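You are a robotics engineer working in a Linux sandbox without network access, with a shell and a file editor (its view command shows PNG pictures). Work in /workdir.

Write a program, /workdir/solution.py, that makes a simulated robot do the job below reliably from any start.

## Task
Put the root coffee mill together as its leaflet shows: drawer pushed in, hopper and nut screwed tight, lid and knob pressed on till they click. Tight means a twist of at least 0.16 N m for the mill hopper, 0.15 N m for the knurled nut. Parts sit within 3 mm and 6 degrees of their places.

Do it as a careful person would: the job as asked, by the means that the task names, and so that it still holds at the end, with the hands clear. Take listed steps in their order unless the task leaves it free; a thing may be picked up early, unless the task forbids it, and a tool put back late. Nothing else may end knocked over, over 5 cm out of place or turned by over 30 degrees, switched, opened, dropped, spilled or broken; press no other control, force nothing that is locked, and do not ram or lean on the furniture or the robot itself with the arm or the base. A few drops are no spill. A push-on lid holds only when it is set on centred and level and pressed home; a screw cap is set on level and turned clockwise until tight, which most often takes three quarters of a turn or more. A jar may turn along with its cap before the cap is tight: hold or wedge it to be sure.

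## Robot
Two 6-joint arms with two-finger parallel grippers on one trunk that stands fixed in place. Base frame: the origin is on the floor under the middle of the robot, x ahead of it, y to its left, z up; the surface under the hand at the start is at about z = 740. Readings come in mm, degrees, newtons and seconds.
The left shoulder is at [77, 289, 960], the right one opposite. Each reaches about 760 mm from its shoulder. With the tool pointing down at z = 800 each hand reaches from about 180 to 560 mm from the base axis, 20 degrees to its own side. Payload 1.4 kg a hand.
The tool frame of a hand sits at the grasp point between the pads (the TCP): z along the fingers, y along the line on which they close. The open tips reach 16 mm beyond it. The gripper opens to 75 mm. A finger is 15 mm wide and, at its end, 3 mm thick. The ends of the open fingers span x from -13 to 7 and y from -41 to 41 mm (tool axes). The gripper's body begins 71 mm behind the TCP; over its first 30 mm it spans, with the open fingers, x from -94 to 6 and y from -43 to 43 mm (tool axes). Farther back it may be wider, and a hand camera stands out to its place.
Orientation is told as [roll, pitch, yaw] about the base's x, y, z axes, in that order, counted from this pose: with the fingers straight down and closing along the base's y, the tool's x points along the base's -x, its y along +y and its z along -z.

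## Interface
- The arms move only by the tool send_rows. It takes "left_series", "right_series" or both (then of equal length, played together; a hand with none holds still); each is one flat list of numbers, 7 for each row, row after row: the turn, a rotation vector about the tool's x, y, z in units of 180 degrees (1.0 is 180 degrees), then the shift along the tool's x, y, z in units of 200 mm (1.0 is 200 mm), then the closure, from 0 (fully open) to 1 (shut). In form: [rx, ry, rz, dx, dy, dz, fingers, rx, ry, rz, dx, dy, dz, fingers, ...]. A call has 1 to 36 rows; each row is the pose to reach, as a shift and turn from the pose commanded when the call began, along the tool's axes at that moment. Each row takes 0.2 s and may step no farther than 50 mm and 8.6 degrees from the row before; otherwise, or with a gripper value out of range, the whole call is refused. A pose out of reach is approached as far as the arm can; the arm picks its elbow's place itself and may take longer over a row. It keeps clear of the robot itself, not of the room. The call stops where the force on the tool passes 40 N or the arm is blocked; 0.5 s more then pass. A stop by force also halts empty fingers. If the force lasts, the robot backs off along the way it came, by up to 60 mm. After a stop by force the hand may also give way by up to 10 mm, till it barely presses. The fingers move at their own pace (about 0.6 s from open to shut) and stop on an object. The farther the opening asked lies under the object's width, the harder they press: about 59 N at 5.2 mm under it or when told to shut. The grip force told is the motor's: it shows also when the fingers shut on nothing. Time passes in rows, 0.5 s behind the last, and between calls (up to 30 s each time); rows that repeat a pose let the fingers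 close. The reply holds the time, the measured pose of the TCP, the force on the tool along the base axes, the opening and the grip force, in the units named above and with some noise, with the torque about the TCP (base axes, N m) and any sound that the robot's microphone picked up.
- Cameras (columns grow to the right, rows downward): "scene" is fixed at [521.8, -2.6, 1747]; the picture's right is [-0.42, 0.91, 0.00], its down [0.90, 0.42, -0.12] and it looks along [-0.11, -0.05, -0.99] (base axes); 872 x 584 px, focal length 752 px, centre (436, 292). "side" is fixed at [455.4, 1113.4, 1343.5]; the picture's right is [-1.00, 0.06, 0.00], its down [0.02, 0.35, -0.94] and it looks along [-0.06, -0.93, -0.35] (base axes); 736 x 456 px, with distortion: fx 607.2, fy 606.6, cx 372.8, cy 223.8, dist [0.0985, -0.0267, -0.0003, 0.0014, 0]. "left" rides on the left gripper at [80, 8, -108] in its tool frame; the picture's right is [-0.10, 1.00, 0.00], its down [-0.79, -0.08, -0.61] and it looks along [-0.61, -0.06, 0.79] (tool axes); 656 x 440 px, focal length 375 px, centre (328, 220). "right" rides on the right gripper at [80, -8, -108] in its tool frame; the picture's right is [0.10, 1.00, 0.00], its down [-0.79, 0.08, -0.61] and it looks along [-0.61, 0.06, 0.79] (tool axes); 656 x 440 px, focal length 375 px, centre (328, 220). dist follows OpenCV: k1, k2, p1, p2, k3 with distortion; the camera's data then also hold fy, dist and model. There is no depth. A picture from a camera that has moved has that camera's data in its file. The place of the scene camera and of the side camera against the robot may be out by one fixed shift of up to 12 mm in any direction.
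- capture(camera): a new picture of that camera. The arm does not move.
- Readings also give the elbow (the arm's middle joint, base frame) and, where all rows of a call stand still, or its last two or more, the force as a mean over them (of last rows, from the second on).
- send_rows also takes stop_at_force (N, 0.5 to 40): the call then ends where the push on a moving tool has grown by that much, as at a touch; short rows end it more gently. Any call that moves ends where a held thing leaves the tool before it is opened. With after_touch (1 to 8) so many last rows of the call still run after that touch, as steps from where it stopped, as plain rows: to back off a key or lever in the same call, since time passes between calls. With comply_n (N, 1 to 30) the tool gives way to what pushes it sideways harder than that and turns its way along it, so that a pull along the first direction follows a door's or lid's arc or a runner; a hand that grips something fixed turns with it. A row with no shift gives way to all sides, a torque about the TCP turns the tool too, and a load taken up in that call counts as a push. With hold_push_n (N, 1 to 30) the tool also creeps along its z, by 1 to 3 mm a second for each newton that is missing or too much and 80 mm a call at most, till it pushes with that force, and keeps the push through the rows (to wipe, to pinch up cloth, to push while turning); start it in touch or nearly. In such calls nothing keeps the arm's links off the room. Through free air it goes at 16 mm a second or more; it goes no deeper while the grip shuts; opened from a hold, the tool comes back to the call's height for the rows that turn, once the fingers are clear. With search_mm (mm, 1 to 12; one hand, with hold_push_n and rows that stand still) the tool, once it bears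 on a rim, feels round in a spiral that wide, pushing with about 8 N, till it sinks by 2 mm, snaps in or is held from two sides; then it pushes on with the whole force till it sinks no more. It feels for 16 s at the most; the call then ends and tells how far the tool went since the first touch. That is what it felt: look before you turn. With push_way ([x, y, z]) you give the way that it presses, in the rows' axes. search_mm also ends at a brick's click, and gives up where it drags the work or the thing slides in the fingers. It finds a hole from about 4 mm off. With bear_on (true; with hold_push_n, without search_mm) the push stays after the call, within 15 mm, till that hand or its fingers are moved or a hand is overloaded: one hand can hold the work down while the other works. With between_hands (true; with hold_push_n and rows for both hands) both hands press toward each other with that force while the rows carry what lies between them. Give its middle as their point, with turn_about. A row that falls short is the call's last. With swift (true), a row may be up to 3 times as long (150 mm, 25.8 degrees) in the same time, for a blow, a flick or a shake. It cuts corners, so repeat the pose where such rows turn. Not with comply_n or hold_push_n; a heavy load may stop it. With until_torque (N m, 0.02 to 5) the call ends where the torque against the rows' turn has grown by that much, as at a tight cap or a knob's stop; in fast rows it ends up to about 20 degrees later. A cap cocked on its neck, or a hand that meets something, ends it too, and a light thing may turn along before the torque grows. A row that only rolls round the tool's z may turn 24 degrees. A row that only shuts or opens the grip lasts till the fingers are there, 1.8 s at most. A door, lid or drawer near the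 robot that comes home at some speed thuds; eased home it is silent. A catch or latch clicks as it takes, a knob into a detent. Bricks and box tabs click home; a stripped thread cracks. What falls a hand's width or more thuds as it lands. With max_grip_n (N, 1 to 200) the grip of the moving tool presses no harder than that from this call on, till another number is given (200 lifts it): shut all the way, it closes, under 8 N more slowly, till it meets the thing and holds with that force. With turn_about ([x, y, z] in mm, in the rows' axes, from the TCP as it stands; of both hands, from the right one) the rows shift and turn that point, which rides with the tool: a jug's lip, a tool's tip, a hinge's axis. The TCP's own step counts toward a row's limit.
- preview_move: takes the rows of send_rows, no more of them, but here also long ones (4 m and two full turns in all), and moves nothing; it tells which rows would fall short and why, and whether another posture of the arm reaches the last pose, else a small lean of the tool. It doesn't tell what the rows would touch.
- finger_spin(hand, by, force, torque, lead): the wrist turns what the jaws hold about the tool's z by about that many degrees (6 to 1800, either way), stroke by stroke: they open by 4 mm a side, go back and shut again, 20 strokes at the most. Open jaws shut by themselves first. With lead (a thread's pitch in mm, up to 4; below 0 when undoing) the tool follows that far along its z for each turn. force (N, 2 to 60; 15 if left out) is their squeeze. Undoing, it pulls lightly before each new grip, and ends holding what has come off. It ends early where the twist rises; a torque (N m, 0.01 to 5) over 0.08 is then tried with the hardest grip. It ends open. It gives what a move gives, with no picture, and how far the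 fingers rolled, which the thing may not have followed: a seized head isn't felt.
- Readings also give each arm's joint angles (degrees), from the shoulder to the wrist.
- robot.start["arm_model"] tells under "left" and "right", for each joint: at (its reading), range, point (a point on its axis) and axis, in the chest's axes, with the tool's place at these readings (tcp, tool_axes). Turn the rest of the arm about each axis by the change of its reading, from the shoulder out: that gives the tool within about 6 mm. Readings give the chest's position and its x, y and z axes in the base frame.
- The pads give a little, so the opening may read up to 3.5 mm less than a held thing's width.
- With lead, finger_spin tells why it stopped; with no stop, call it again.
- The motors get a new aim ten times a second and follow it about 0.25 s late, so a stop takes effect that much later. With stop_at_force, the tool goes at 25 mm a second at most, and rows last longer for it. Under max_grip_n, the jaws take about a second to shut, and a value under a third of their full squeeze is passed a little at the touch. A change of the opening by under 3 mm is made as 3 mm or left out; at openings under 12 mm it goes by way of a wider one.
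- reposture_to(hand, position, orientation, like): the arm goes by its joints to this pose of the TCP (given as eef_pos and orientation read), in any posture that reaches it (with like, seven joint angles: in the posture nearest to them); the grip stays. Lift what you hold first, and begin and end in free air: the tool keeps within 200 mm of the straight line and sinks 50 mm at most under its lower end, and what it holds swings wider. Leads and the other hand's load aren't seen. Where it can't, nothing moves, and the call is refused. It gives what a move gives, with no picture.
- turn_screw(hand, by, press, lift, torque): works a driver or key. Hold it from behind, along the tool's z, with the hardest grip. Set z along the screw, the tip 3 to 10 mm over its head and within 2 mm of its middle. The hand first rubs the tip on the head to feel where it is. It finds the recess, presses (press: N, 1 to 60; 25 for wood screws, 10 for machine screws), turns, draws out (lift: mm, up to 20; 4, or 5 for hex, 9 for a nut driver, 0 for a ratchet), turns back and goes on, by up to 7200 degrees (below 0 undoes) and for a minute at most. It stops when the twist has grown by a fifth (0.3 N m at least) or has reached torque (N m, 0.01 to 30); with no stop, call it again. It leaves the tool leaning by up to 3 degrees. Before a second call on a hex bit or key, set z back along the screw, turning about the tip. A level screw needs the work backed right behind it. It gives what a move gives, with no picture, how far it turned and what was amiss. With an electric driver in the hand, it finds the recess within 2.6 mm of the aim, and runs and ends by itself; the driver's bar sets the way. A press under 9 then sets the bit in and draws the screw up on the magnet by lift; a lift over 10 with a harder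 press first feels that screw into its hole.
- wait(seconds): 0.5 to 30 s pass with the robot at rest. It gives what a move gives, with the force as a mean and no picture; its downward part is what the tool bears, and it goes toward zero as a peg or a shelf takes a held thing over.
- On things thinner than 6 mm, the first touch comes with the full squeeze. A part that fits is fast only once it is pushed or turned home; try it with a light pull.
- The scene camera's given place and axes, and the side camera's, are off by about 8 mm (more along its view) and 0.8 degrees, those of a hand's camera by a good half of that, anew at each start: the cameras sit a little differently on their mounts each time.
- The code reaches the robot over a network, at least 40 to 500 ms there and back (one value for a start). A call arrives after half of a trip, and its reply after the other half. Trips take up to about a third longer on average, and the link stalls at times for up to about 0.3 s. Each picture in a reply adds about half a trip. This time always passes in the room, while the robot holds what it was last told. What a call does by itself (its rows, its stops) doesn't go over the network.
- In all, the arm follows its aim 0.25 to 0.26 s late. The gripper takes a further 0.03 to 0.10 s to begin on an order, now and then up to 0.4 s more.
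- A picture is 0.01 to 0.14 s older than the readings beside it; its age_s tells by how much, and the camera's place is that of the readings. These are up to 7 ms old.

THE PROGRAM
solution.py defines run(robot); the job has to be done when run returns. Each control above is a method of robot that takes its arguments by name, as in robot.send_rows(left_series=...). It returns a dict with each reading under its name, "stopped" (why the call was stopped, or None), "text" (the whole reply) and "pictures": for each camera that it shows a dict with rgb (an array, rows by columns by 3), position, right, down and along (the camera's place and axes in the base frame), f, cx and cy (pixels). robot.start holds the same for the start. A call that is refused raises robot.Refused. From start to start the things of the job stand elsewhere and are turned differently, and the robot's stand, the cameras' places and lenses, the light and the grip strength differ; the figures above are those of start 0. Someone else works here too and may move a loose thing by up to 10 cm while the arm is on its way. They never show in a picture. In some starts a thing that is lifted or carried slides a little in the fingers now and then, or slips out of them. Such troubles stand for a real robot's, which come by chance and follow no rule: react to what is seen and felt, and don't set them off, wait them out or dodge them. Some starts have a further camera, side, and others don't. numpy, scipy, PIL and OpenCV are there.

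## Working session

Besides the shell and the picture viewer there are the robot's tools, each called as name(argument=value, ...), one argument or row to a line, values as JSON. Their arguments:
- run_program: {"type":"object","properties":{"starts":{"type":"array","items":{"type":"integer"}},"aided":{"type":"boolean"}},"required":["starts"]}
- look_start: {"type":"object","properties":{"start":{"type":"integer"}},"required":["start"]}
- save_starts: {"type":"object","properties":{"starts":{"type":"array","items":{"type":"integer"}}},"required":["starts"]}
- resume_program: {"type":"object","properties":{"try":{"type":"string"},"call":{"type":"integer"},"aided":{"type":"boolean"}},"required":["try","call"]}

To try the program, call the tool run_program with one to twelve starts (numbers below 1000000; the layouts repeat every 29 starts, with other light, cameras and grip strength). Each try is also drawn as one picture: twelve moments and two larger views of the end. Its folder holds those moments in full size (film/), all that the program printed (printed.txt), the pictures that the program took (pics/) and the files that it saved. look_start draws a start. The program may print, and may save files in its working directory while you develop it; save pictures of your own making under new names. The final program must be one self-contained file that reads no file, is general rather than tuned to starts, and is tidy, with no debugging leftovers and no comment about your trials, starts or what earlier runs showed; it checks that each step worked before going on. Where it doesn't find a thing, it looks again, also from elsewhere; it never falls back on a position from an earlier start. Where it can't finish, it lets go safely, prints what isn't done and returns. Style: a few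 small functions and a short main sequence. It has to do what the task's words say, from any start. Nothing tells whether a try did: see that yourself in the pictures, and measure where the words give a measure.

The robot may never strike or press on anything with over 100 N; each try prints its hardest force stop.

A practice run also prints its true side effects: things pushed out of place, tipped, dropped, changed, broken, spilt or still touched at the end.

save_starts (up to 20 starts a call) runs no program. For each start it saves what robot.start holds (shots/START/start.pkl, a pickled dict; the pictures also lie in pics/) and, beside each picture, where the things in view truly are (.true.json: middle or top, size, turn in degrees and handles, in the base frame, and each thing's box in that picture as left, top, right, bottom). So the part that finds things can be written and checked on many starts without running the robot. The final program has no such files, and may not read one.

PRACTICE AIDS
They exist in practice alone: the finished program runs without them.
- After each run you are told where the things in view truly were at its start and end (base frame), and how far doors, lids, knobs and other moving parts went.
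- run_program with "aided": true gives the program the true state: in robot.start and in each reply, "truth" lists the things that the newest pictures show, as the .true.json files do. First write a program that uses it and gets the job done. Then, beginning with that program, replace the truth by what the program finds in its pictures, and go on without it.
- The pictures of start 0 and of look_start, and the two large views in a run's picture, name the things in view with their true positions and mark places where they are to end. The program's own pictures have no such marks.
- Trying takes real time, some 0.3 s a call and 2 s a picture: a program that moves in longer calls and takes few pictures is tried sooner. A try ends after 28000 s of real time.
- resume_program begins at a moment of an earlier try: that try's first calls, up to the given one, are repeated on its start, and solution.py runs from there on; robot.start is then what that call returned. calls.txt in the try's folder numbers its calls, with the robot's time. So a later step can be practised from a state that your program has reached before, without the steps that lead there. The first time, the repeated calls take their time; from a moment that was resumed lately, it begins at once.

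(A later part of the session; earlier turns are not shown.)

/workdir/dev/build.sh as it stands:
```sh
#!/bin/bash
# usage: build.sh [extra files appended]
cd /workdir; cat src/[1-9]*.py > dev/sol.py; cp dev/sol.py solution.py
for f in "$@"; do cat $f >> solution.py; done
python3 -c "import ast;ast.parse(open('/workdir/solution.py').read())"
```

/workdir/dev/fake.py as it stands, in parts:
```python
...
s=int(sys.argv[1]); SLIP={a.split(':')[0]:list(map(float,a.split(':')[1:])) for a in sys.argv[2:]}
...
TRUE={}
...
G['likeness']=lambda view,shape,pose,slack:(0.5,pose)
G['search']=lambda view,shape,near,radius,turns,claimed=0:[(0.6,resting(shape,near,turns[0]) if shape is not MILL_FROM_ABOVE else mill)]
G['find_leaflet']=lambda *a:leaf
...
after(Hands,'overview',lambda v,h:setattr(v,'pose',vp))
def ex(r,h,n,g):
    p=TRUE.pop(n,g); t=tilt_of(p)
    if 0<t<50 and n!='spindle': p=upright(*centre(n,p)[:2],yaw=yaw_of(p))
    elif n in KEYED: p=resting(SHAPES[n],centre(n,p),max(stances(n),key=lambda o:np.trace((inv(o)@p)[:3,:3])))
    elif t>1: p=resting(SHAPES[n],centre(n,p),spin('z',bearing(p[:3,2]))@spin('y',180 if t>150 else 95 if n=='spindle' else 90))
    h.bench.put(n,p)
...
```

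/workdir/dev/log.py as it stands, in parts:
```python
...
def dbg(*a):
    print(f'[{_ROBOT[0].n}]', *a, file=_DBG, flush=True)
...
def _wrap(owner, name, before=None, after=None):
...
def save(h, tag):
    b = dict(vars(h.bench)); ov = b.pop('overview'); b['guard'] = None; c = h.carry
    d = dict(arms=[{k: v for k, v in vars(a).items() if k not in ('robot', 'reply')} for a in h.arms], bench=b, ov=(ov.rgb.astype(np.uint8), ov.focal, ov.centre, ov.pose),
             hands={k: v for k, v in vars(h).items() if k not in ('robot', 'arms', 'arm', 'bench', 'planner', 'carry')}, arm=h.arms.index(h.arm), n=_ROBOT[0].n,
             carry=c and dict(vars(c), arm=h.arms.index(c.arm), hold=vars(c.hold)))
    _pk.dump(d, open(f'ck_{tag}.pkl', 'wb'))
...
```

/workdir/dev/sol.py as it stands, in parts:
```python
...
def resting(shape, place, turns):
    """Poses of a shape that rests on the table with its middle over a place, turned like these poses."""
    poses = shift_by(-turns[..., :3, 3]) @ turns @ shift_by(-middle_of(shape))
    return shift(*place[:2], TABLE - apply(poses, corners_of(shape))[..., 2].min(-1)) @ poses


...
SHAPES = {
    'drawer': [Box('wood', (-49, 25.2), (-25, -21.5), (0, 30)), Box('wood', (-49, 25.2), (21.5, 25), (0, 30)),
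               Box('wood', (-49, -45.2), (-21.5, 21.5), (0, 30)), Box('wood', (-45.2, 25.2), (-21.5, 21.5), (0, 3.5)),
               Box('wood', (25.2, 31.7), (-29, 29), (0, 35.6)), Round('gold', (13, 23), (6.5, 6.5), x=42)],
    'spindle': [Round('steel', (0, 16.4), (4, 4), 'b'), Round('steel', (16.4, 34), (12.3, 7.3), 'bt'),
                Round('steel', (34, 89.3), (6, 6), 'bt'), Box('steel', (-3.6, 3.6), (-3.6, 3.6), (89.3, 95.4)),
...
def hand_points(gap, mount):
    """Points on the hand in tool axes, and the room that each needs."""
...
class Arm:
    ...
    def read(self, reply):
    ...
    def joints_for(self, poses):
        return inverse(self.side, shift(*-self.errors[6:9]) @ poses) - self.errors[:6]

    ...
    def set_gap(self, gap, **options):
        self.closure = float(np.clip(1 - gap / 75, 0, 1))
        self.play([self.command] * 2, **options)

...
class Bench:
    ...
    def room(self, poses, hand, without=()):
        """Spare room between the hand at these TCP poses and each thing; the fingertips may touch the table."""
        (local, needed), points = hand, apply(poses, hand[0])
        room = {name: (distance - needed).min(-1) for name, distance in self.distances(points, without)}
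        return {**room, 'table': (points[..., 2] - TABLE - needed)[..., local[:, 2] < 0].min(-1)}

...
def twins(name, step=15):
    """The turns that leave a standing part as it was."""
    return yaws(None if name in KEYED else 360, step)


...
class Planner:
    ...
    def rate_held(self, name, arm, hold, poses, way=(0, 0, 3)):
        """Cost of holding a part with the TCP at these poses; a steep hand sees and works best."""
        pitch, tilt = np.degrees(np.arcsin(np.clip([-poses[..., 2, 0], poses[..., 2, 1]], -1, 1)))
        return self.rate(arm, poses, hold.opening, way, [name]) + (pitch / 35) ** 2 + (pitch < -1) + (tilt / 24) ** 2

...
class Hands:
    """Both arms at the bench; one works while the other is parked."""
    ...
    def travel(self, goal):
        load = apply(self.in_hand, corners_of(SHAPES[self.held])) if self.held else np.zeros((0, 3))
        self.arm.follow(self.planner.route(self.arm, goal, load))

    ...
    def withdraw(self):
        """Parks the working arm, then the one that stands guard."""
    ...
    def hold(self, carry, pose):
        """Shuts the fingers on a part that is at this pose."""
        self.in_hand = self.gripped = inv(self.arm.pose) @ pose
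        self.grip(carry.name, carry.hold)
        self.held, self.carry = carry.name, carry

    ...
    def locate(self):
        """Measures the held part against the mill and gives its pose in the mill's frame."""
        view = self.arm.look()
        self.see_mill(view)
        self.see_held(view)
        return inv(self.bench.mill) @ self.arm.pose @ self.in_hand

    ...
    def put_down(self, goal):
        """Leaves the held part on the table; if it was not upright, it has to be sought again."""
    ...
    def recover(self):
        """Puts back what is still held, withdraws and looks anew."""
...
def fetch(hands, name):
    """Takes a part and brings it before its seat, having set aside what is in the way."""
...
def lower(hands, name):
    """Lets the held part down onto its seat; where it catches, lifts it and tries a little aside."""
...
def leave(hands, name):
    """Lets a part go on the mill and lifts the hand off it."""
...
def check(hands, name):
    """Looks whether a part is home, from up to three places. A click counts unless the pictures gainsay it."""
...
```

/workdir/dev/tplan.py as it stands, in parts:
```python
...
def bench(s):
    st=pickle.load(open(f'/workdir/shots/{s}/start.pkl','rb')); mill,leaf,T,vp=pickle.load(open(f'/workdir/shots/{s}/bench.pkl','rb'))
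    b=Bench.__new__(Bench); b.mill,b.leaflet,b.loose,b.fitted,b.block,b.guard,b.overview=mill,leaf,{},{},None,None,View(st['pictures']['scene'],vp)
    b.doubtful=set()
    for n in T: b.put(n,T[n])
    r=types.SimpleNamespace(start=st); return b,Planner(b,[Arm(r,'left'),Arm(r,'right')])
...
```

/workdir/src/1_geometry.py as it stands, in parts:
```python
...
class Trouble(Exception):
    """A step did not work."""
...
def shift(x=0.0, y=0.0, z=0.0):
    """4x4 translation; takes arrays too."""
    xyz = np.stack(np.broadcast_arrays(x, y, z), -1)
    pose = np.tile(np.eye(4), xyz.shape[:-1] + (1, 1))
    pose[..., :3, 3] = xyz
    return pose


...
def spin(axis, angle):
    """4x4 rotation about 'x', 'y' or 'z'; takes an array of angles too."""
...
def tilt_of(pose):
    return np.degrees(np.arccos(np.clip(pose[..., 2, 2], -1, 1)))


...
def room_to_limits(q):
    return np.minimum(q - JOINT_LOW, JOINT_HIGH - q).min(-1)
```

```bash
cd /workdir; cat > dev/drop.py <<'E'

_KEY = {'drawer': 'mill drawer', 'spindle': 'burr spindle', 'burr': 'ring burr', 'hopper': 'mill hopper', 'lid': 'hopper lid', 'spacer': 'spacer ring', 'crank': 'mill crank', 'nut': 'knurled nut', 'knob': 'crank knob'}
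_TRUTH = {}
def _keep(r, s, name, kw, out):
    t = out.get('truth') or []; t = t['things'] if isinstance(t, dict) else t
    _TRUTH.update({x['name']: dict(x, n=s.n) for x in t})
_wrap(_Log, '_put', after=_keep)
def _true(name): dbg('   TRUE', name, {k: v for k, v in _TRUTH.get(_KEY[name], {}).items() if k not in ('name', 'box', 'handles')})
_wrap(Hands, 'examine', after=lambda r, h, name, g: _true(name))
_DROP = set(); _RND = []
_carry_to = Hands.carry_to
def _dropping(h, goal):
    name, arm, rnd = h.held, h.arm, _RND[0]
    if name not in _DROP or not h.carry.fits: return _carry_to(h, goal)
    _DROP.remove(name)
    here = arm.pose; z = rnd.uniform(50, 130)
    for k in range(40):
        T = shift(*rnd.normal(0, 15, 2), z) @ here @ spin('y', rnd.choice([-1, 1]) * rnd.uniform(25, 60) * (1 - k / 45))
        if room_to_limits(arm.joints_for(T)) > 4 and min(h.bench.room(T[None], hand_points(75, arm.mount)).values()) > 15: break
    else: T = shift(z=z) @ here
    h.travel(T); dbg('DROP', name, round(z), 'tilt', round(tilt_of(arm.pose @ h.in_hand)), (arm.pose @ h.in_hand)[:3, 3])
    arm.set_gap(h.carry.hold.opening); arm.set_gap(0)
    raise Trouble('dropped')
Hands.carry_to = _dropping
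def _trial(h, name):
    fetch(h, name); dbg('FETCHED', name, h.locate()[:3, 3].round())
    if name == 'spindle': lower(h, name); leave(h, name); check(h, name)
    else:
        goals = h.origin @ twins(name); h.put_down(goals[h.planner.rate_held(name, h.arm, h.carry.hold, goals @ inv(h.in_hand)).argmin()])
def _run(robot):
    h = Hands(robot); _RND.append(np.random.default_rng(int(abs(robot.start['left_eef_pos'][0]) * 10))); _H.append(h)
    h.planner.hemmed_in = lambda name: False
    for k, name in enumerate(('knob', 'nut', 'burr', 'hopper', 'lid', 'crank', 'spacer', 'drawer', 'spindle')):
        _DROP.add(name); dbg(f't={robot.t:.0f} STEP', name); ok = False
        for count in range(5):
            try:
                if count: h.recover()
                if count == 1: save(h, name); dbg('SAVED', name)
                _trial(h, name); ok = True; break
            except (Trouble, robot.Refused) as e:
                dbg('FAIL', name, e); h.arm.mishaps.append(h.arm.pose)
        print(name, 'ok' if ok else 'FAILED', count, end='; ')
        if not ok:
            with suppress(Trouble): h.recover()
            h.bench.doubtful.discard(name)
    h.withdraw()
E
dev/build.sh; cd dev; export OMP_NUM_THREADS=1; (python fake.py 5 burr:0:90 knob:0:90; tail -2 /tmp/fake/dbg.txt) 2>&1 | tail; cd ..; dev/build.sh dev/log.py dev/drop.py
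```

```text
                                                                ~~~~~~~~~~~^^^^^^
  File "/workdir/dev/sol.py", line 1134, in direct
    for arm, hold, tools, taking in self.takings(name, LEANS):
                                    ~~~~~~~~~~~~^^^^^^^^^^^^^
  File "/workdir/dev/sol.py", line 1119, in takings
    pose = self.bench.loose[name]
           ~~~~~~~~~~~~~~~~^^^^^^
KeyError: 'burr'
[164]    EXAM burr False [573.5  18.7 748. ] -> [573.5  18.7 748. ] tilt 0
[164] t=422 END cpu 22 wall 21
```

```bash
grep -v "fit \|follow" /tmp/fake/dbg.txt | tail -22 | cut -c1-150
```

```text
[101]    AT [-0.1 -0.1 87.4] [0.  0.1] yaw 90.0 gap 11 lag [-0.   0.1 -0.   0.   0.   0. ]
[103]    AT [-0.1 -0.1 75.3] [0. 0.] yaw 90.0 gap 11 lag [-0.   0.1 -0.   0.   0.   0. ]
[105]    AT [-0.1 -0.1 59.6] [0.  0.1] yaw 90.0 gap 11 lag [-0.   0.1 -0.   0.   0.   0. ]
[105] t=277 leave spindle
[108] t=284 check spindle
[109]    SEEN spindle [ 0.   0.  64.2] [ 0. -0.] yaw 90.0
[109] t=284 STEP set_on burr
[109] CARRY burr right pitch 23 23 cost 2.0 tip 7 SEAT
[111] t=290 take
[120] EVENT {'stopped': 'left the tool'}
[120] TROUBLE the right arm did not arrive: left the tool
[120] t=312 recover
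[123] t=320 survey
[126]    DOUBTFUL {'burr'}
[131]    EXAM burr False [ 529.7 -145.7  748.1] -> [ 283.  -144.8  758.9] tilt 90
[136]    EXAM burr False [409.3 -25.3 748. ] -> [409.3 -25.3 748. ] tilt 0
[141]    EXAM burr False [ 365.3 -189.5  748. ] -> [ 365.3 -189.5  748. ] tilt 0
[146]    EXAM burr False [ 485.5 -309.7  748. ] -> [ 485.5 -309.7  748. ] tilt 0
[151]    EXAM burr False [ 649.7 -265.7  748. ] -> [ 649.7 -265.7  748. ] tilt 0
[156]    EXAM burr False [ 693.7 -101.5  748. ] -> [ 693.7 -101.5  748. ] tilt 0
[164]    EXAM burr False [573.5  18.7 748. ] -> [573.5  18.7 748. ] tilt 0
[164] t=422 END cpu 22 wall 21
```

```bash
cd /workdir; python - <<'E'
s=open('dev/fake.py').read()
s=s.replace("G['search']=lambda view,shape,near,radius,turns,claimed=0:[(0.6,resting(shape,near,turns[0]) if","G['search']=lambda view,shape,near,radius,turns,claimed=0:[(0.6,p) for n,p in TRUE.items() if SHAPES[n] is shape] or [(0.6,resting(shape,near,turns[0]) if")
s=s.replace("def ex(r,h,n,g):\n","def ex(r,h,n,g):\n    if not r: return\n")
open('dev/fake.py','w').write(s)
E
dev/build.sh; cd dev; export OMP_NUM_THREADS=1; (python fake.py 5 burr:0:90 knob:0:90 lid:0:180; grep "CARRY\|TROUB" /tmp/fake/dbg.txt | cut -c1-120) 2>&1 | tail -32; cd ..; dev/build.sh dev/log.py dev/drop.py
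```

```text
Trouble with the drawer: the right arm did not arrive: left the tool
Trouble with the burr: the right arm did not arrive: left the tool
Trouble with the knob: the right arm did not arrive: left the tool
The mill is put together.
[17] CARRY lid right pitch 8 8 cost 3.7 tip 10 ('aside', array([ 393.5, -401.5]), 0)
[27] TROUBLE the right arm did not arrive: left the tool
[39] CARRY lid right pitch 43 -32 cost 34.9 tip 4 ('aside', array([ 233.7, -135.3]), 105)
[62] CARRY drawer left pitch 30 30 cost 3.2 tip 10 SEAT
[95] CARRY nut right pitch 20 20 cost 14.3 tip 4 ('aside', array([417.5,  30.5]), 0)
[115] CARRY spindle right pitch 23 23 cost 1.0 tip 55 SEAT
[141] CARRY burr right pitch 23 23 cost 2.4 tip 7 SEAT
[152] TROUBLE the right arm did not arrive: left the tool
[165] CARRY burr right pitch 35 -35 cost 10.3 tip 13 ('aside', array([ 322.2, -182.8]), 20)
[188] CARRY burr right pitch 23 23 cost 2.0 tip 7 SEAT
[215] CARRY hopper right pitch 53 53 cost 5.8 tip 22 SEAT
[256] CARRY lid right pitch 23 23 cost 1.6 tip 10 SEAT
[292] CARRY spacer right pitch 23 23 cost 1.3 tip 2 SEAT
[329] CARRY crank right pitch 23 23 cost 1.8 tip 1 SEAT
[358] CARRY nut right pitch 30 30 cost 2.0 tip 4 SEAT
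[438] CARRY knob right pitch 15 15 cost 0.7 tip 11 SEAT
[449] TROUBLE the right arm did not arrive: left the tool
[474] CARRY knob right pitch 40 -35 cost 10.8 tip 6 ('aside', array([ 276.1, -206.8]), 15)
[496] CARRY knob right pitch 15 15 cost 0.9 tip 11 SEAT
```

run_program(
  starts=[10,11,15,24,26,27,3,12],
  aided=true,
)

```text
start 10: the program crashed; ended at 79 s after 22 calls; force stops 0; side effects: none; picture: runs/036_start10/film.png
truly, at the start (base frame, mm): mill drawer middle [295.0, 358.0, 758.0], turned 93.0 degrees; burr spindle middle [428.0, 176.0, 794.0], turned -95.0 degrees; ring burr middle [258.0, 455.0, 748.0], turned 98.0 degrees; spacer ring middle [266.0, 167.0, 744.0], turned 129.0 degrees; mill crank middle [318.0, 99.0, 753.0], turned 96.0 degrees; mill hopper middle [458.0, 469.0, 765.0], turned 106.0 degrees; hopper lid middle [452.0, 17.0, 749.0], turned 161.0 degrees; knurled nut middle [373.0, 478.0, 748.0], turned -122.0 degrees; crank knob middle [524.0, 305.0, 754.0], turned 98.0 degrees; roof peg middle [397.0, -91.0, 760.0], turned -90.0 degrees; leaf drying tray middle [262.0, -120.0, 751.0], turned -90.0 degrees; roof peg middle [397.0, -139.0, 760.0], turned -90.0 degrees; peg block middle [397.0, -115.0, 751.0], turned -90.0 degrees; spindle block middle [428.0, 176.0, 748.0], turned -95.0 degrees; vent cowl middle [482.0, -140.0, 755.0], turned -90.0 degrees; flower drying tray middle [262.0, -270.0, 751.0], turned -90.0 degrees
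truly, at the end (base frame, mm): mill drawer middle [295.0, 358.0, 758.0], turned 93.0 degrees; burr spindle middle [428.0, 176.0, 794.0], turned -95.0 degrees; ring burr middle [258.0, 455.0, 748.0], turned 98.0 degrees; spacer ring middle [266.0, 167.0, 744.0], turned 129.0 degrees; mill crank middle [318.0, 99.0, 753.0], turned 96.0 degrees; mill hopper middle [458.0, 469.0, 765.0], turned 106.0 degrees; hopper lid middle [452.0, 17.0, 749.0], turned 161.0 degrees; knurled nut middle [373.0, 478.0, 748.0], turned -122.0 degrees; crank knob middle [524.0, 305.0, 754.0], turned 98.0 degrees; spindle block middle [428.0, 176.0, 748.0], turned -95.0 degrees; coffee mill leaflet middle [666.0, 245.0, 873.0], turned -95.0 degrees; roof peg middle [397.0, -91.0, 760.0], turned -90.0 degrees; peg block middle [397.0, -115.0, 751.0], turned -90.0 degrees; roof peg middle [397.0, -139.0, 760.0], turned -90.0 degrees; leaf drying tray middle [262.0, -120.0, 751.0], turned -90.0 degrees; root coffee carton middle [247.0, 690.0, 750.0], turned 7.0 degrees
Traceback (most recent call last):
  File "solution.py", line 2172, in run
    try: return _run(_Log(robot))
                ~~~~^^^^^^^^^^^^^
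  File "solution.py", line 2218, in _run
    h = Hands(robot); _RND.append(np.random.default_rng(int(abs(robot.start['left_eef_pos'][0]) * 10))); _H.append(h)
  File "solution.py", line 1384, in __init__
    self.align(arm)
    ~~~~~~~~~~^^^^^
  File "solution.py", line 1441, in align
    raise Trouble(f'the {arm.side} camera does not see the mill')
<run_path>.Trouble: the right camera does not see the mill

start 11: the program crashed; ended at 78 s after 21 calls; force stops 0; side effects: none; picture: runs/036_start11/film.png
truly, at the start (base frame, mm): mill drawer middle [221.0, 458.0, 758.0], turned -149.0 degrees; burr spindle middle [523.0, 223.0, 794.0], turned -102.0 degrees; ring burr middle [207.0, 267.0, 748.0], turned 170.0 degrees; spacer ring middle [438.0, 241.0, 744.0], turned 128.0 degrees; mill crank middle [322.0, 142.0, 753.0], turned -36.0 degrees; mill hopper middle [351.0, 480.0, 765.0], turned 114.0 degrees; hopper lid middle [302.0, 258.0, 749.0], turned 152.0 degrees; knurled nut middle [568.0, 517.0, 748.0], turned 160.0 degrees; crank knob middle [447.0, 492.0, 754.0], turned -160.0 degrees; leaf drying tray middle [262.0, -70.0, 751.0], turned -90.0 degrees; roof peg middle [397.0, -41.0, 760.0], turned -90.0 degrees; roof peg middle [397.0, -89.0, 760.0], turned -90.0 degrees; peg block middle [397.0, -65.0, 751.0], turned -90.0 degrees; vent cowl middle [482.0, -90.0, 755.0], turned -90.0 degrees; flower drying tray middle [262.0, -220.0, 751.0], turned -90.0 degrees; root drying tray middle [417.0, -200.0, 751.0], turned -90.0 degrees
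truly, at the end (base frame, mm): mill drawer middle [221.0, 458.0, 758.0], turned -149.0 degrees; burr spindle middle [523.0, 223.0, 794.0], turned -102.0 degrees; ring burr middle [207.0, 267.0, 748.0], turned 170.0 degrees; spacer ring middle [438.0, 241.0, 744.0], turned 128.0 degrees; mill crank middle [322.0, 142.0, 753.0], turned -36.0 degrees; mill hopper middle [351.0, 480.0, 765.0], turned 114.0 degrees; hopper lid middle [302.0, 258.0, 749.0], turned 152.0 degrees; knurled nut middle [568.0, 517.0, 748.0], turned 160.0 degrees; crank knob middle [447.0, 492.0, 754.0], turned -160.0 degrees; spindle block middle [523.0, 223.0, 748.0], turned -102.0 degrees; roof peg middle [397.0, -41.0, 760.0], turned -90.0 degrees; coffee mill leaflet middle [723.0, 285.0, 873.0], turned -90.0 degrees; peg block middle [397.0, -65.0, 751.0], turned -90.0 degrees; roof peg middle [397.0, -89.0, 760.0], turned -90.0 degrees; vent cowl middle [482.0, -90.0, 755.0], turned -90.0 degrees; leaf drying tray middle [262.0, -70.0, 751.0], turned -90.0 degrees
Traceback (most recent call last):
  File "solution.py", line 2172, in run
    try: return _run(_Log(robot))
                ~~~~^^^^^^^^^^^^^
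  File "solution.py", line 2218, in _run
    h = Hands(robot); _RND.append(np.random.default_rng(int(abs(robot.start['left_eef_pos'][0]) * 10))); _H.append(h)
  File "solution.py", line 1384, in __init__
    self.align(arm)
    ~~~~~~~~~~^^^^^
  File "solution.py", line 1441, in align
    raise Trouble(f'the {arm.side} camera does not see the mill')
<run_path>.Trouble: the right camera does not see the mill

start 15: the program crashed; ended at 78 s after 21 calls; force stops 0; side effects: none; picture: runs/036_start15/film.png
truly, at the start (base frame, mm): mill drawer middle [379.0, 460.0, 758.0], turned -116.0 degrees; burr spindle middle [590.0, 156.0, 794.0], turned -70.0 degrees; ring burr middle [510.0, 206.0, 748.0], turned -54.0 degrees; spacer ring middle [469.0, 41.0, 744.0], turned -35.0 degrees; mill crank middle [546.0, 496.0, 753.0], turned 44.0 degrees; mill hopper middle [426.0, 258.0, 765.0], turned 34.0 degrees; hopper lid middle [335.0, 142.0, 749.0], turned 31.0 degrees; knurled nut middle [342.0, 326.0, 748.0], turned 60.0 degrees; crank knob middle [648.0, 395.0, 754.0], turned -72.0 degrees; leaf drying tray middle [362.0, -120.0, 751.0], turned -90.0 degrees; roof peg middle [497.0, -91.0, 760.0], turned -90.0 degrees; roof peg middle [497.0, -139.0, 760.0], turned -90.0 degrees; peg block middle [497.0, -115.0, 751.0], turned -90.0 degrees; root coffee carton middle [347.0, 690.0, 750.0], turned 7.0 degrees; flower drying tray middle [362.0, -270.0, 751.0], turned -90.0 degrees; wrapped soap middle [492.0, 695.0, 749.0], turned -5.0 degrees
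truly, at the end (base frame, mm): mill drawer middle [379.0, 460.0, 758.0], turned -116.0 degrees; burr spindle middle [590.0, 156.0, 794.0], turned -70.0 degrees; ring burr middle [510.0, 206.0, 748.0], turned -54.0 degrees; spacer ring middle [469.0, 41.0, 744.0], turned -35.0 degrees; mill crank middle [546.0, 496.0, 753.0], turned 44.0 degrees; mill hopper middle [410.0, 199.0, 765.0], turned 33.0 degrees; hopper lid middle [335.0, 142.0, 749.0], turned 31.0 degrees; knurled nut middle [342.0, 326.0, 748.0], turned 60.0 degrees; crank knob middle [648.0, 395.0, 754.0], turned -72.0 degrees; spindle block middle [590.0, 156.0, 748.0], turned -70.0 degrees; roof peg middle [497.0, -91.0, 760.0], turned -90.0 degrees; coffee mill leaflet middle [791.0, 339.0, 873.0], turned -91.0 degrees; peg block middle [497.0, -115.0, 751.0], turned -90.0 degrees; roof peg middle [497.0, -139.0, 760.0], turned -90.0 degrees; leaf drying tray middle [362.0, -120.0, 751.0], turned -90.0 degrees; vent cowl middle [582.0, -140.0, 755.0], turned -90.0 degrees
Traceback (most recent call last):
  File "solution.py", line 2172, in run
    try: return _run(_Log(robot))
                ~~~~^^^^^^^^^^^^^
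  File "solution.py", line 2218, in _run
    h = Hands(robot); _RND.append(np.random.default_rng(int(abs(robot.start['left_eef_pos'][0]) * 10))); _H.append(h)
  File "solution.py", line 1384, in __init__
    self.align(arm)
    ~~~~~~~~~~^^^^^
  File "solution.py", line 1441, in align
    raise Trouble(f'the {arm.side} camera does not see the mill')
<run_path>.Trouble: the right camera does not see the mill

start 24: the program ran to its end; ended at 5956 s after 1494 calls; force stops 1, the hardest at 40 N; side effects: none; picture: runs/036_start24/film.png
truly, at the start (base frame, mm): mill drawer middle [484.0, -17.0, 758.0], turned -83.0 degrees; burr spindle middle [358.0, -293.0, 794.0], turned -154.0 degrees; ring burr middle [301.0, -128.0, 748.0], turned 29.0 degrees; spacer ring middle [273.0, -83.0, 744.0], turned -40.0 degrees; mill crank middle [207.0, -91.0, 753.0], turned 125.0 degrees; mill hopper middle [308.0, 14.0, 765.0], turned 1.0 degrees; hopper lid middle [501.0, -256.0, 749.0], turned 157.0 degrees; knurled nut middle [526.0, 124.0, 748.0], turned 35.0 degrees; crank knob middle [234.0, -37.0, 754.0], turned -51.0 degrees; spindle block middle [358.0, -293.0, 748.0], turned -154.0 degrees; roof peg middle [146.0, -416.0, 760.0], turned -135.0 degrees; peg block middle [129.0, -433.0, 751.0], turned -135.0 degrees; vent cowl middle [171.0, -511.0, 755.0], turned -135.0 degrees; leaf drying tray middle [30.0, -341.0, 751.0], turned -135.0 degrees; coffee mill leaflet middle [612.0, -368.0, 873.0], turned -133.0 degrees; root drying tray middle [47.0, -542.0, 751.0], turned -135.0 degrees
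truly, at the end (base frame, mm): 
truly, parts that move: yellow mailer right inner wall turns from 90 (shut) to 0 (open) degrees: 0 at the start, 0 to 0 on the way, 0 at the end; yellow mailer right wall top turns from 90 (shut) to 0 (open) degrees: 0 at the start, 0 to 0 on the way, 0 at the end; yellow mailer right outer wall turns from 90 (shut) to 0 (open) degrees: -0 at the start, -0 to -0 on the way, -0 at the end; yellow mailer right front ear turns from 90 (shut) to 0 (open) degrees: -0 at the start, -0 to -0 on the way, -0 at the end; yellow mailer right back ear turns from 90 (shut) to 0 (open) degrees: 0 at the start, 0 to 0 on the way, 0 at the end; yellow mailer right lid wing turns from 90 (shut) to 0 (open) degrees: 0 at the start, 0 to 0 on the way, 0 at the end; yellow mailer front wall turns from 90 (shut) to 0 (open) degrees: 0 at the start, 0 to 0 on the way, 0 at the end
knob ok 1; nut FAILED 4; burr ok 1; hopper ok 1; lid FAILED 4; crank FAILED 4; spacer ok 1; drawer ok 1; spindle ok 2;

start 26: the program ran to its end; ended at 4932 s after 1384 calls; force stops 0; side effects: none; picture: runs/036_start26/film.png
truly, at the start (base frame, mm): mill drawer middle [542.0, 2.0, 758.0], turned -119.0 degrees; burr spindle middle [404.0, -223.0, 794.0], turned -133.0 degrees; ring burr middle [314.0, -61.0, 748.0], turned -160.0 degrees; spacer ring middle [451.0, -189.0, 744.0], turned 63.0 degrees; mill crank middle [395.0, 70.0, 753.0], turned 44.0 degrees; mill hopper middle [644.0, -111.0, 765.0], turned 50.0 degrees; hopper lid middle [496.0, -297.0, 749.0], turned 121.0 degrees; knurled nut middle [442.0, -20.0, 748.0], turned 106.0 degrees; crank knob middle [638.0, 63.0, 754.0], turned -108.0 degrees; spindle block middle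 [404.0, -223.0, 748.0], turned -133.0 degrees; roof peg middle [181.0, -380.0, 760.0], turned -135.0 degrees; peg block middle [164.0, -397.0, 751.0], turned -135.0 degrees; leaf drying tray middle [65.0, -305.0, 751.0], turned -135.0 degrees; roof peg middle [147.0, -414.0, 760.0], turned -135.0 degrees; vent cowl middle [206.0, -475.0, 755.0], turned -135.0 degrees
truly, at the end (base frame, mm): mill drawer middle [647.0, -47.0, 756.0], turned 122.0 degrees; burr spindle middle [493.0, -111.0, 856.0], turned 179.0 degrees; ring burr middle [310.0, 42.0, 748.0], turned 141.0 degrees; spacer ring middle [451.0, -189.0, 744.0], turned 63.0 degrees; mill crank middle [402.0, 104.0, 753.0], turned 51.0 degrees; mill hopper middle [698.0, -79.0, 765.0], turned 53.0 degrees; hopper lid middle [456.0, -315.0, 749.0], turned -170.0 degrees; knurled nut middle [286.0, -7.0, 748.0], turned 108.0 degrees; crank knob middle [414.0, 165.0, 754.0], turned -48.0 degrees; roof peg middle [147.0, -414.0, 760.0], turned -135.0 degrees; root drying tray middle [83.0, -507.0, 751.0], turned -135.0 degrees; vent cowl middle [206.0, -475.0, 755.0], turned -135.0 degrees; roof peg middle [181.0, -380.0, 760.0], turned -135.0 degrees; peg block middle [164.0, -397.0, 751.0], turned -135.0 degrees; leaf drying tray middle [65.0, -305.0, 751.0], turned -135.0 degrees; drying safe leaflet middle [156.0, -863.0, 873.0], turned -135.0 degrees
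truly, parts that move: yellow mailer right inner wall turns from 90 (shut) to 0 (open) degrees: 0 at the start, 0 to 0 on the way, 0 at the end; yellow mailer right front ear turns from 90 (shut) to 0 (open) degrees: -0 at the start, -0 to -0 on the way, -0 at the end; yellow mailer right outer wall turns from 90 (shut) to 0 (open) degrees: -0 at the start, -0 to -0 on the way, -0 at the end; yellow mailer right wall top turns from 90 (shut) to 0 (open) degrees: 0 at the start, 0 to 0 on the way, 0 at the end; yellow mailer right back ear turns from 90 (shut) to 0 (open) degrees: 0 at the start, 0 to 0 on the way, 0 at the end; yellow mailer right lid wing turns from 90 (shut) to 0 (open) degrees: 0 at the start, 0 to 0 on the way, 0 at the end
knob ok 1; nut ok 1; burr ok 1; hopper ok 1; lid ok 2; crank ok 1; spacer FAILED 4; drawer FAILED 4; spindle ok 4;

start 27: the program ran to its end; ended at 2840 s after 836 calls; force stops 0; side effects: none; picture: runs/036_start27/film.png
truly, at the start (base frame, mm): mill drawer middle [294.0, -131.0, 758.0], turned 161.0 degrees; burr spindle middle [440.0, -324.0, 794.0], turned -101.0 degrees; ring burr middle [203.0, -221.0, 748.0], turned -22.0 degrees; spacer ring middle [604.0, -110.0, 744.0], turned 137.0 degrees; mill crank middle [327.0, 0.0, 753.0], turned 161.0 degrees; mill hopper middle [569.0, 13.0, 765.0], turned -4.0 degrees; hopper lid middle [507.0, -260.0, 749.0], turned 113.0 degrees; knurled nut middle [427.0, -33.0, 748.0], turned -14.0 degrees; crank knob middle [460.0, 198.0, 754.0], turned -2.0 degrees; spindle block middle [440.0, -324.0, 748.0], turned -101.0 degrees; roof peg middle [146.0, -416.0, 760.0], turned -135.0 degrees; peg block middle [129.0, -433.0, 751.0], turned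 -135.0 degrees; leaf drying tray middle [30.0, -341.0, 751.0], turned -135.0 degrees; roof peg middle [112.0, -450.0, 760.0], turned -135.0 degrees; vent cowl middle [171.0, -511.0, 755.0], turned -135.0 degrees; coffee mill leaflet middle [666.0, -325.0, 873.0], turned -133.0 degrees
truly, at the end (base frame, mm): mill drawer middle [253.0, -474.0, 789.0], turned 119.0 degrees; burr spindle middle [458.0, -146.0, 856.0], turned 150.0 degrees; ring burr middle [486.0, 53.0, 748.0], turned -43.0 degrees; spacer ring middle [674.0, -65.0, 744.0], turned 141.0 degrees; mill crank middle [323.0, -259.0, 753.0], turned -179.0 degrees; mill hopper middle [593.0, 16.0, 765.0], turned -9.0 degrees; hopper lid middle [592.0, -211.0, 749.0], turned -96.0 degrees; knurled nut middle [253.0, -72.0, 748.0], turned -15.0 degrees; crank knob middle [252.0, 3.0, 754.0], turned -32.0 degrees; roof peg middle [112.0, -450.0, 760.0], turned -135.0 degrees; vent cowl middle [171.0, -511.0, 755.0], turned -135.0 degrees; roof peg middle [146.0, -416.0, 760.0], turned -135.0 degrees; root drying tray middle [47.0, -542.0, 751.0], turned -135.0 degrees; peg block middle [129.0, -433.0, 751.0], turned -135.0 degrees; leaf drying tray middle [30.0, -341.0, 751.0], turned -135.0 degrees; flower drying tray middle [-76.0, -447.0, 751.0], turned -135.0 degrees
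truly, parts that move: yellow mailer right inner wall turns from 90 (shut) to 0 (open) degrees: 0 at the start, 0 to 0 on the way, 0 at the end; yellow mailer right wall top turns from 90 (shut) to 0 (open) degrees: 0 at the start, 0 to 0 on the way, 0 at the end; yellow mailer right front ear turns from 90 (shut) to 0 (open) degrees: -0 at the start, -0 to -0 on the way, -0 at the end; yellow mailer right outer wall turns from 90 (shut) to 0 (open) degrees: -0 at the start, -0 to -0 on the way, -0 at the end; yellow mailer right back ear turns from 90 (shut) to 0 (open) degrees: 0 at the start, 0 to 0 on the way, 0 at the end; yellow mailer right lid wing turns from 90 (shut) to 0 (open) degrees: 0 at the start, 0 to 0 on the way, 0 at the end
knob ok 1; nut ok 1; burr ok 1; hopper ok 1; lid ok 1; crank ok 1; spacer ok 3; drawer FAILED 4; spindle ok 2;

start 3: the program ran to its end; ended at 4313 s after 1269 calls; force stops 0; side effects: none; picture: runs/036_start3/film.png
truly, at the start (base frame, mm): mill drawer middle [576.0, 80.0, 758.0], turned -179.0 degrees; burr spindle middle [497.0, -313.0, 794.0], turned -143.0 degrees; ring burr middle [437.0, -264.0, 748.0], turned 63.0 degrees; spacer ring middle [313.0, -37.0, 744.0], turned 108.0 degrees; mill crank middle [290.0, -202.0, 753.0], turned -73.0 degrees; mill hopper middle [666.0, -25.0, 765.0], turned 133.0 degrees; hopper lid middle [323.0, -309.0, 749.0], turned -169.0 degrees; knurled nut middle [407.0, -61.0, 748.0], turned 39.0 degrees; crank knob middle [482.0, 12.0, 754.0], turned -104.0 degrees; roof peg middle [216.0, -416.0, 760.0], turned -135.0 degrees; peg block middle [199.0, -433.0, 751.0], turned -135.0 degrees; roof peg middle [182.0, -450.0, 760.0], turned -135.0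 degrees; spindle block middle [497.0, -313.0, 748.0], turned -143.0 degrees; leaf drying tray middle [100.0, -341.0, 751.0], turned -135.0 degrees; vent cowl middle [242.0, -511.0, 755.0], turned -135.0 degrees; root drying tray middle [118.0, -542.0, 751.0], turned -135.0 degrees
truly, at the end (base frame, mm): mill drawer middle [484.0, 19.0, 758.0], turned 153.0 degrees; burr spindle middle [534.0, -216.0, 754.0], turned -89.0 degrees; ring burr middle [214.0, -127.0, 748.0], turned -138.0 degrees; spacer ring middle [244.0, -112.0, 744.0], turned 149.0 degrees; mill crank middle [343.0, -213.0, 753.0], turned -61.0 degrees; mill hopper middle [803.0, -47.0, 765.0], turned 16.0 degrees; hopper lid middle [194.0, -246.0, 749.0], turned -169.0 degrees; knurled nut middle [421.0, -137.0, 748.0], turned 104.0 degrees; crank knob middle [432.0, -193.0, 755.0], turned -42.0 degrees; roof peg middle [182.0, -450.0, 760.0], turned -135.0 degrees; root drying tray middle [118.0, -542.0, 751.0], turned -135.0 degrees; roof peg middle [216.0, -416.0, 760.0], turned -135.0 degrees; vent cowl middle [239.0, -513.0, 755.0], turned -137.0 degrees; peg block middle [199.0, -433.0, 751.0], turned -135.0 degrees; leaf drying tray middle [100.0, -341.0, 751.0], turned -135.0 degrees
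truly, parts that move: yellow mailer right inner wall turns from 90 (shut) to 0 (open) degrees: 0 at the start, 0 to 0 on the way, 0 at the end; yellow mailer right wall top turns from 90 (shut) to 0 (open) degrees: 0 at the start, 0 to 0 on the way, 0 at the end; yellow mailer right outer wall turns from 90 (shut) to 0 (open) degrees: -0 at the start, -0 to -0 on the way, -0 at the end; yellow mailer right back ear turns from 90 (shut) to 0 (open) degrees: 0 at the start, 0 to 0 on the way, 0 at the end; yellow mailer right lid wing turns from 90 (shut) to 0 (open) degrees: 0 at the start, 0 to 0 on the way, 0 at the end; yellow mailer right front ear turns from 90 (shut) to 0 (open) degrees: -0 at the start, -0 to -0 on the way, -0 at the end
knob ok 4; nut ok 1; burr FAILED 4; hopper FAILED 4; lid FAILED 4; crank ok 1; spacer ok 1; drawer ok 3; spindle FAILED 4;

start 12: the program ran to its end; ended at 9064 s after 2218 calls; force stops 0; side effects: mill hopper on the floor; picture: runs/036_start12/film.png
truly, at the start (base frame, mm): mill drawer middle [389.0, -23.0, 758.0], turned 102.0 degrees; burr spindle middle [552.0, -108.0, 794.0], turned -74.0 degrees; ring burr middle [545.0, 163.0, 748.0], turned 53.0 degrees; spacer ring middle [647.0, -139.0, 744.0], turned 38.0 degrees; mill crank middle [440.0, -155.0, 753.0], turned 89.0 degrees; mill hopper middle [356.0, 147.0, 765.0], turned -138.0 degrees; hopper lid middle [325.0, -158.0, 749.0], turned 52.0 degrees; knurled nut middle [418.0, 242.0, 748.0], turned -169.0 degrees; crank knob middle [260.0, 21.0, 754.0], turned 130.0 degrees; root coffee carton middle [347.0, 390.0, 750.0], turned 7.0 degrees; spindle block middle [552.0, -108.0, 748.0], turned -74.0 degrees; leaf drying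 tray middle [362.0, -420.0, 751.0], turned -90.0 degrees
truly, at the end (base frame, mm): mill drawer middle [330.0, 73.0, 758.0], turned 160.0 degrees; burr spindle middle [527.0, 20.0, 856.0], turned 104.0 degrees; ring burr middle [668.0, 131.0, 748.0], turned 62.0 degrees; spacer ring middle [655.0, -132.0, 744.0], turned 118.0 degrees; mill crank middle [441.0, 216.0, 753.0], turned -6.0 degrees; mill hopper middle [-365.0, -3079.0, 32.0], turned 85.0 degrees; hopper lid middle [414.0, -148.0, 749.0], turned 80.0 degrees; knurled nut middle [449.0, -70.0, 748.0], turned 149.0 degrees; crank knob middle [300.0, -89.0, 754.0], turned 178.0 degrees; yellow mailer right front ear middle [322.0, 571.0, 741.0], turned to -0.0 degrees (shut 90.0, open 0.0); flower drying tray middle [362.0, -570.0, 751.0], turned -90.0 degrees; yellow mailer front wall middle [321.0, 690.0, 741.0], turned to 0.0 degrees (shut 90.0, open 0.0); root coffee carton middle [341.0, 387.0, 750.0], turned 8.0 degrees; leaf drying tray middle [362.0, -420.0, 751.0], turned -90.0 degrees; yellow mailer right wall top middle [405.0, 527.0, 741.0], turned to 0.0 degrees (shut 90.0, open 0.0); yellow mailer right outer wall middle [405.0, 561.0, 741.0], turned to -0.0 degrees (shut 90.0, open 0.0)
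truly, parts that move: yellow mailer right front ear turns from 90 (shut) to 0 (open) degrees: -0 at the start, -0 to -0 on the way, -0 at the end; yellow mailer front wall turns from 90 (shut) to 0 (open) degrees: 0 at the start, 0 to 0 on the way, 0 at the end; yellow mailer right wall top turns from 90 (shut) to 0 (open) degrees: 0 at the start, 0 to 0 on the way, 0 at the end; yellow mailer right outer wall turns from 90 (shut) to 0 (open) degrees: -0 at the start, -0 to -0 on the way, -0 at the end; yellow mailer right inner wall turns from 90 (shut) to 0 (open) degrees: 0 at the start, 0 to 0 on the way, 0 at the end; yellow mailer right back ear turns from 90 (shut) to 0 (open) degrees: 0 at the start, 0 to 0 on the way, 0 at the end; yellow mailer right lid wing turns from 90 (shut) to 0 (open) degrees: 0 at the start, 0 to 0 on the way, 0 at the end
knob ok 1; nut ok 4; burr ok 1; hopper FAILED 4; lid FAILED 4; crank ok 2; spacer ok 1; drawer ok 1; spindle ok 1;
```

```bash
cd /workdir; for s in 10 11 15; do cut -c1-110 runs/036_start$s/dbg.txt | tail -n +3; done; python dev/ov.py 036_start10 12:22 -g -k3 -s0.8
```

```text
[3]   fit fingers s=0.55 n=186 d=[-4.9 -3.6  2.6  0.1 -0.   0.1]
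[4]   follow r 125 miss [-0.1  0.7  0.6] 
[6]   follow l 71 miss [ 0.3  2.1 -0. ] 
[7]   fit mill s=0.49 n=1038 d=[ 0.4  1.6 -5.1  2.1  2.3  0.7]
[8]   follow l 15 miss [-1.   0.9  0.1] 
[9]   fit mill s=0.39 n=980 d=[-2.4 -0.4  2.8  0.   0.6 -0.2]
[11]   follow l 72 miss [-0.9 -0.8 -2.9] 
[13]   follow r 134 miss [-0.1  2.6  3.8] 
[14]   fit mill s=0.15 n=1480 d=[-3.2  0.8 18.8  1.7  1.9 -3. ]
[15]   follow r 9 miss [-1.4  0.8 -3.4] 
[16]   fit mill s=0.19 n=1302 d=[43.7 -3.2 23.7 -0.5 -2.  -0.9]
[17]   follow r 33 miss [-1.  -0.4 -3.4] 
[18]   fit mill s=0.13 n=1116 d=[ 8.5 31.  59.5 -0.8 -6.1  3.4]
[19]   follow r 49 miss [0.2 1.4 0.5] 
[20]   fit mill s=0.16 n=863 d=[38.2 29.  31.   1.1 -5.4 -4.6]
[21]   follow r 29 miss [ 1.8 -0.1  3.5] 
[22]   fit mill s=0.14 n=1332 d=[-3.1 28.2 22.9  1.5 -0.6 -0.1]
[22] TROUBLE the right camera does not see the mill
[22] t=78 END cpu 16 wall 73
[3]   fit fingers s=0.61 n=186 d=[ 0.5  1.5  0.7 -0.1 -0.   0.1]
[4]   follow r 125 miss [0.4 0.1 0.8] 
[6]   follow l 63 miss [ 0.1  0.  -0.6] 
[7]   fit mill s=0.61 n=983 d=[-0.3  0.  -0.3 -0.1 -0.1 -0.3]
[8]   follow l 15 miss [0.2 0.8 1.3] 
[9]   fit mill s=0.63 n=921 d=[-0.2  0.3  0.2  0.   0.1  0. ]
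[10]   follow l 64 miss [-1.7  0.2  0.4] 
[12]   follow r 135 miss [2.1 2.2 6.7] 
[13]   fit mill s=0.36 n=1377 d=[-17.1 -30.8  18.3   2.1  -0.   -4.2]
[14]   follow r 9 miss [-2.7  0.3 -6.2] 
[15]   fit mill s=0.26 n=1405 d=[-0.3 -1.4  0.2 -0.1  0.1 -0.2]
[16]   follow r 35 miss [-0.6  0.3 -1. ] 
[17]   fit mill s=0.09 n=1360 d=[ 5.5 -2.4 -3.1 -0.3  0.2 -0.6]
[18]   follow r 51 miss [-0.3  0.6 -0.7] 
[19]   fit mill s=0.27 n=1416 d=[ 1.  -4.7  1.  -0.8  0.8 -1.6]
[20]   follow r 31 miss [ 0.3 -2.2 -2.9] 
[21]   fit mill s=0.12 n=1471 d=[ -3.3 -13.2 -29.1  -2.4  -0.5   0.7]
[21] TROUBLE the right camera does not see the mill
[21] t=78 END cpu 16 wall 68
[3]   fit fingers s=0.66 n=186 d=[-2.6  0.1  1.6  0.1  0.2  0.1]
[4]   follow r 125 miss [ 0.9  0.2 -0.1] 
[6]   follow l 73 miss [ 0.3  2.5 -1.8] 
[7]   fit mill s=0.50 n=1052 d=[ 0.9 -0.3 -2.7 -0.3  1.2  0.3]
[8]   follow l 14 miss [-0.8  0.4  1.5] 
[9]   fit mill s=0.50 n=967 d=[-1.6  0.   0.9  0.2  0.4  0.1]
[10]   follow l 72 miss [-0.3 -1.3  1.5] 
[12]   follow r 126 miss [1.4 3.7 8.3] 
[13]   fit mill s=0.35 n=1250 d=[ 9.2 13.3 -1.2  0.6  3.  -7.9]
[14]   follow r 12 miss [-0.1  0.6 -4.7] 
[15]   fit mill s=0.16 n=1357 d=[ 4.7  1.5  7.9  0.5 -0.7 -0.2]
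[16]   follow r 17 miss [-0.   1.  -0.5] 
[17]   fit mill s=0.21 n=1342 d=[ 1.2  2.2  0.8 -0.2  0.4 -0.4]
[18]   follow r 34 miss [-1.3  1.2 -7.5] 
[19]   fit mill s=0.30 n=1025 d=[  4.9 -14.3   2.3  -0.3   0.2  -0.7]
[20]   follow r 34 miss [-1.7 -0.1 -2.6] 
[21]   fit mill s=0.18 n=1106 d=[-1.4 10.1  1.7  0.1 -0.6  0.3]
[21] TROUBLE the right camera does not see the mill
[21] t=78 END cpu 18 wall 73
```

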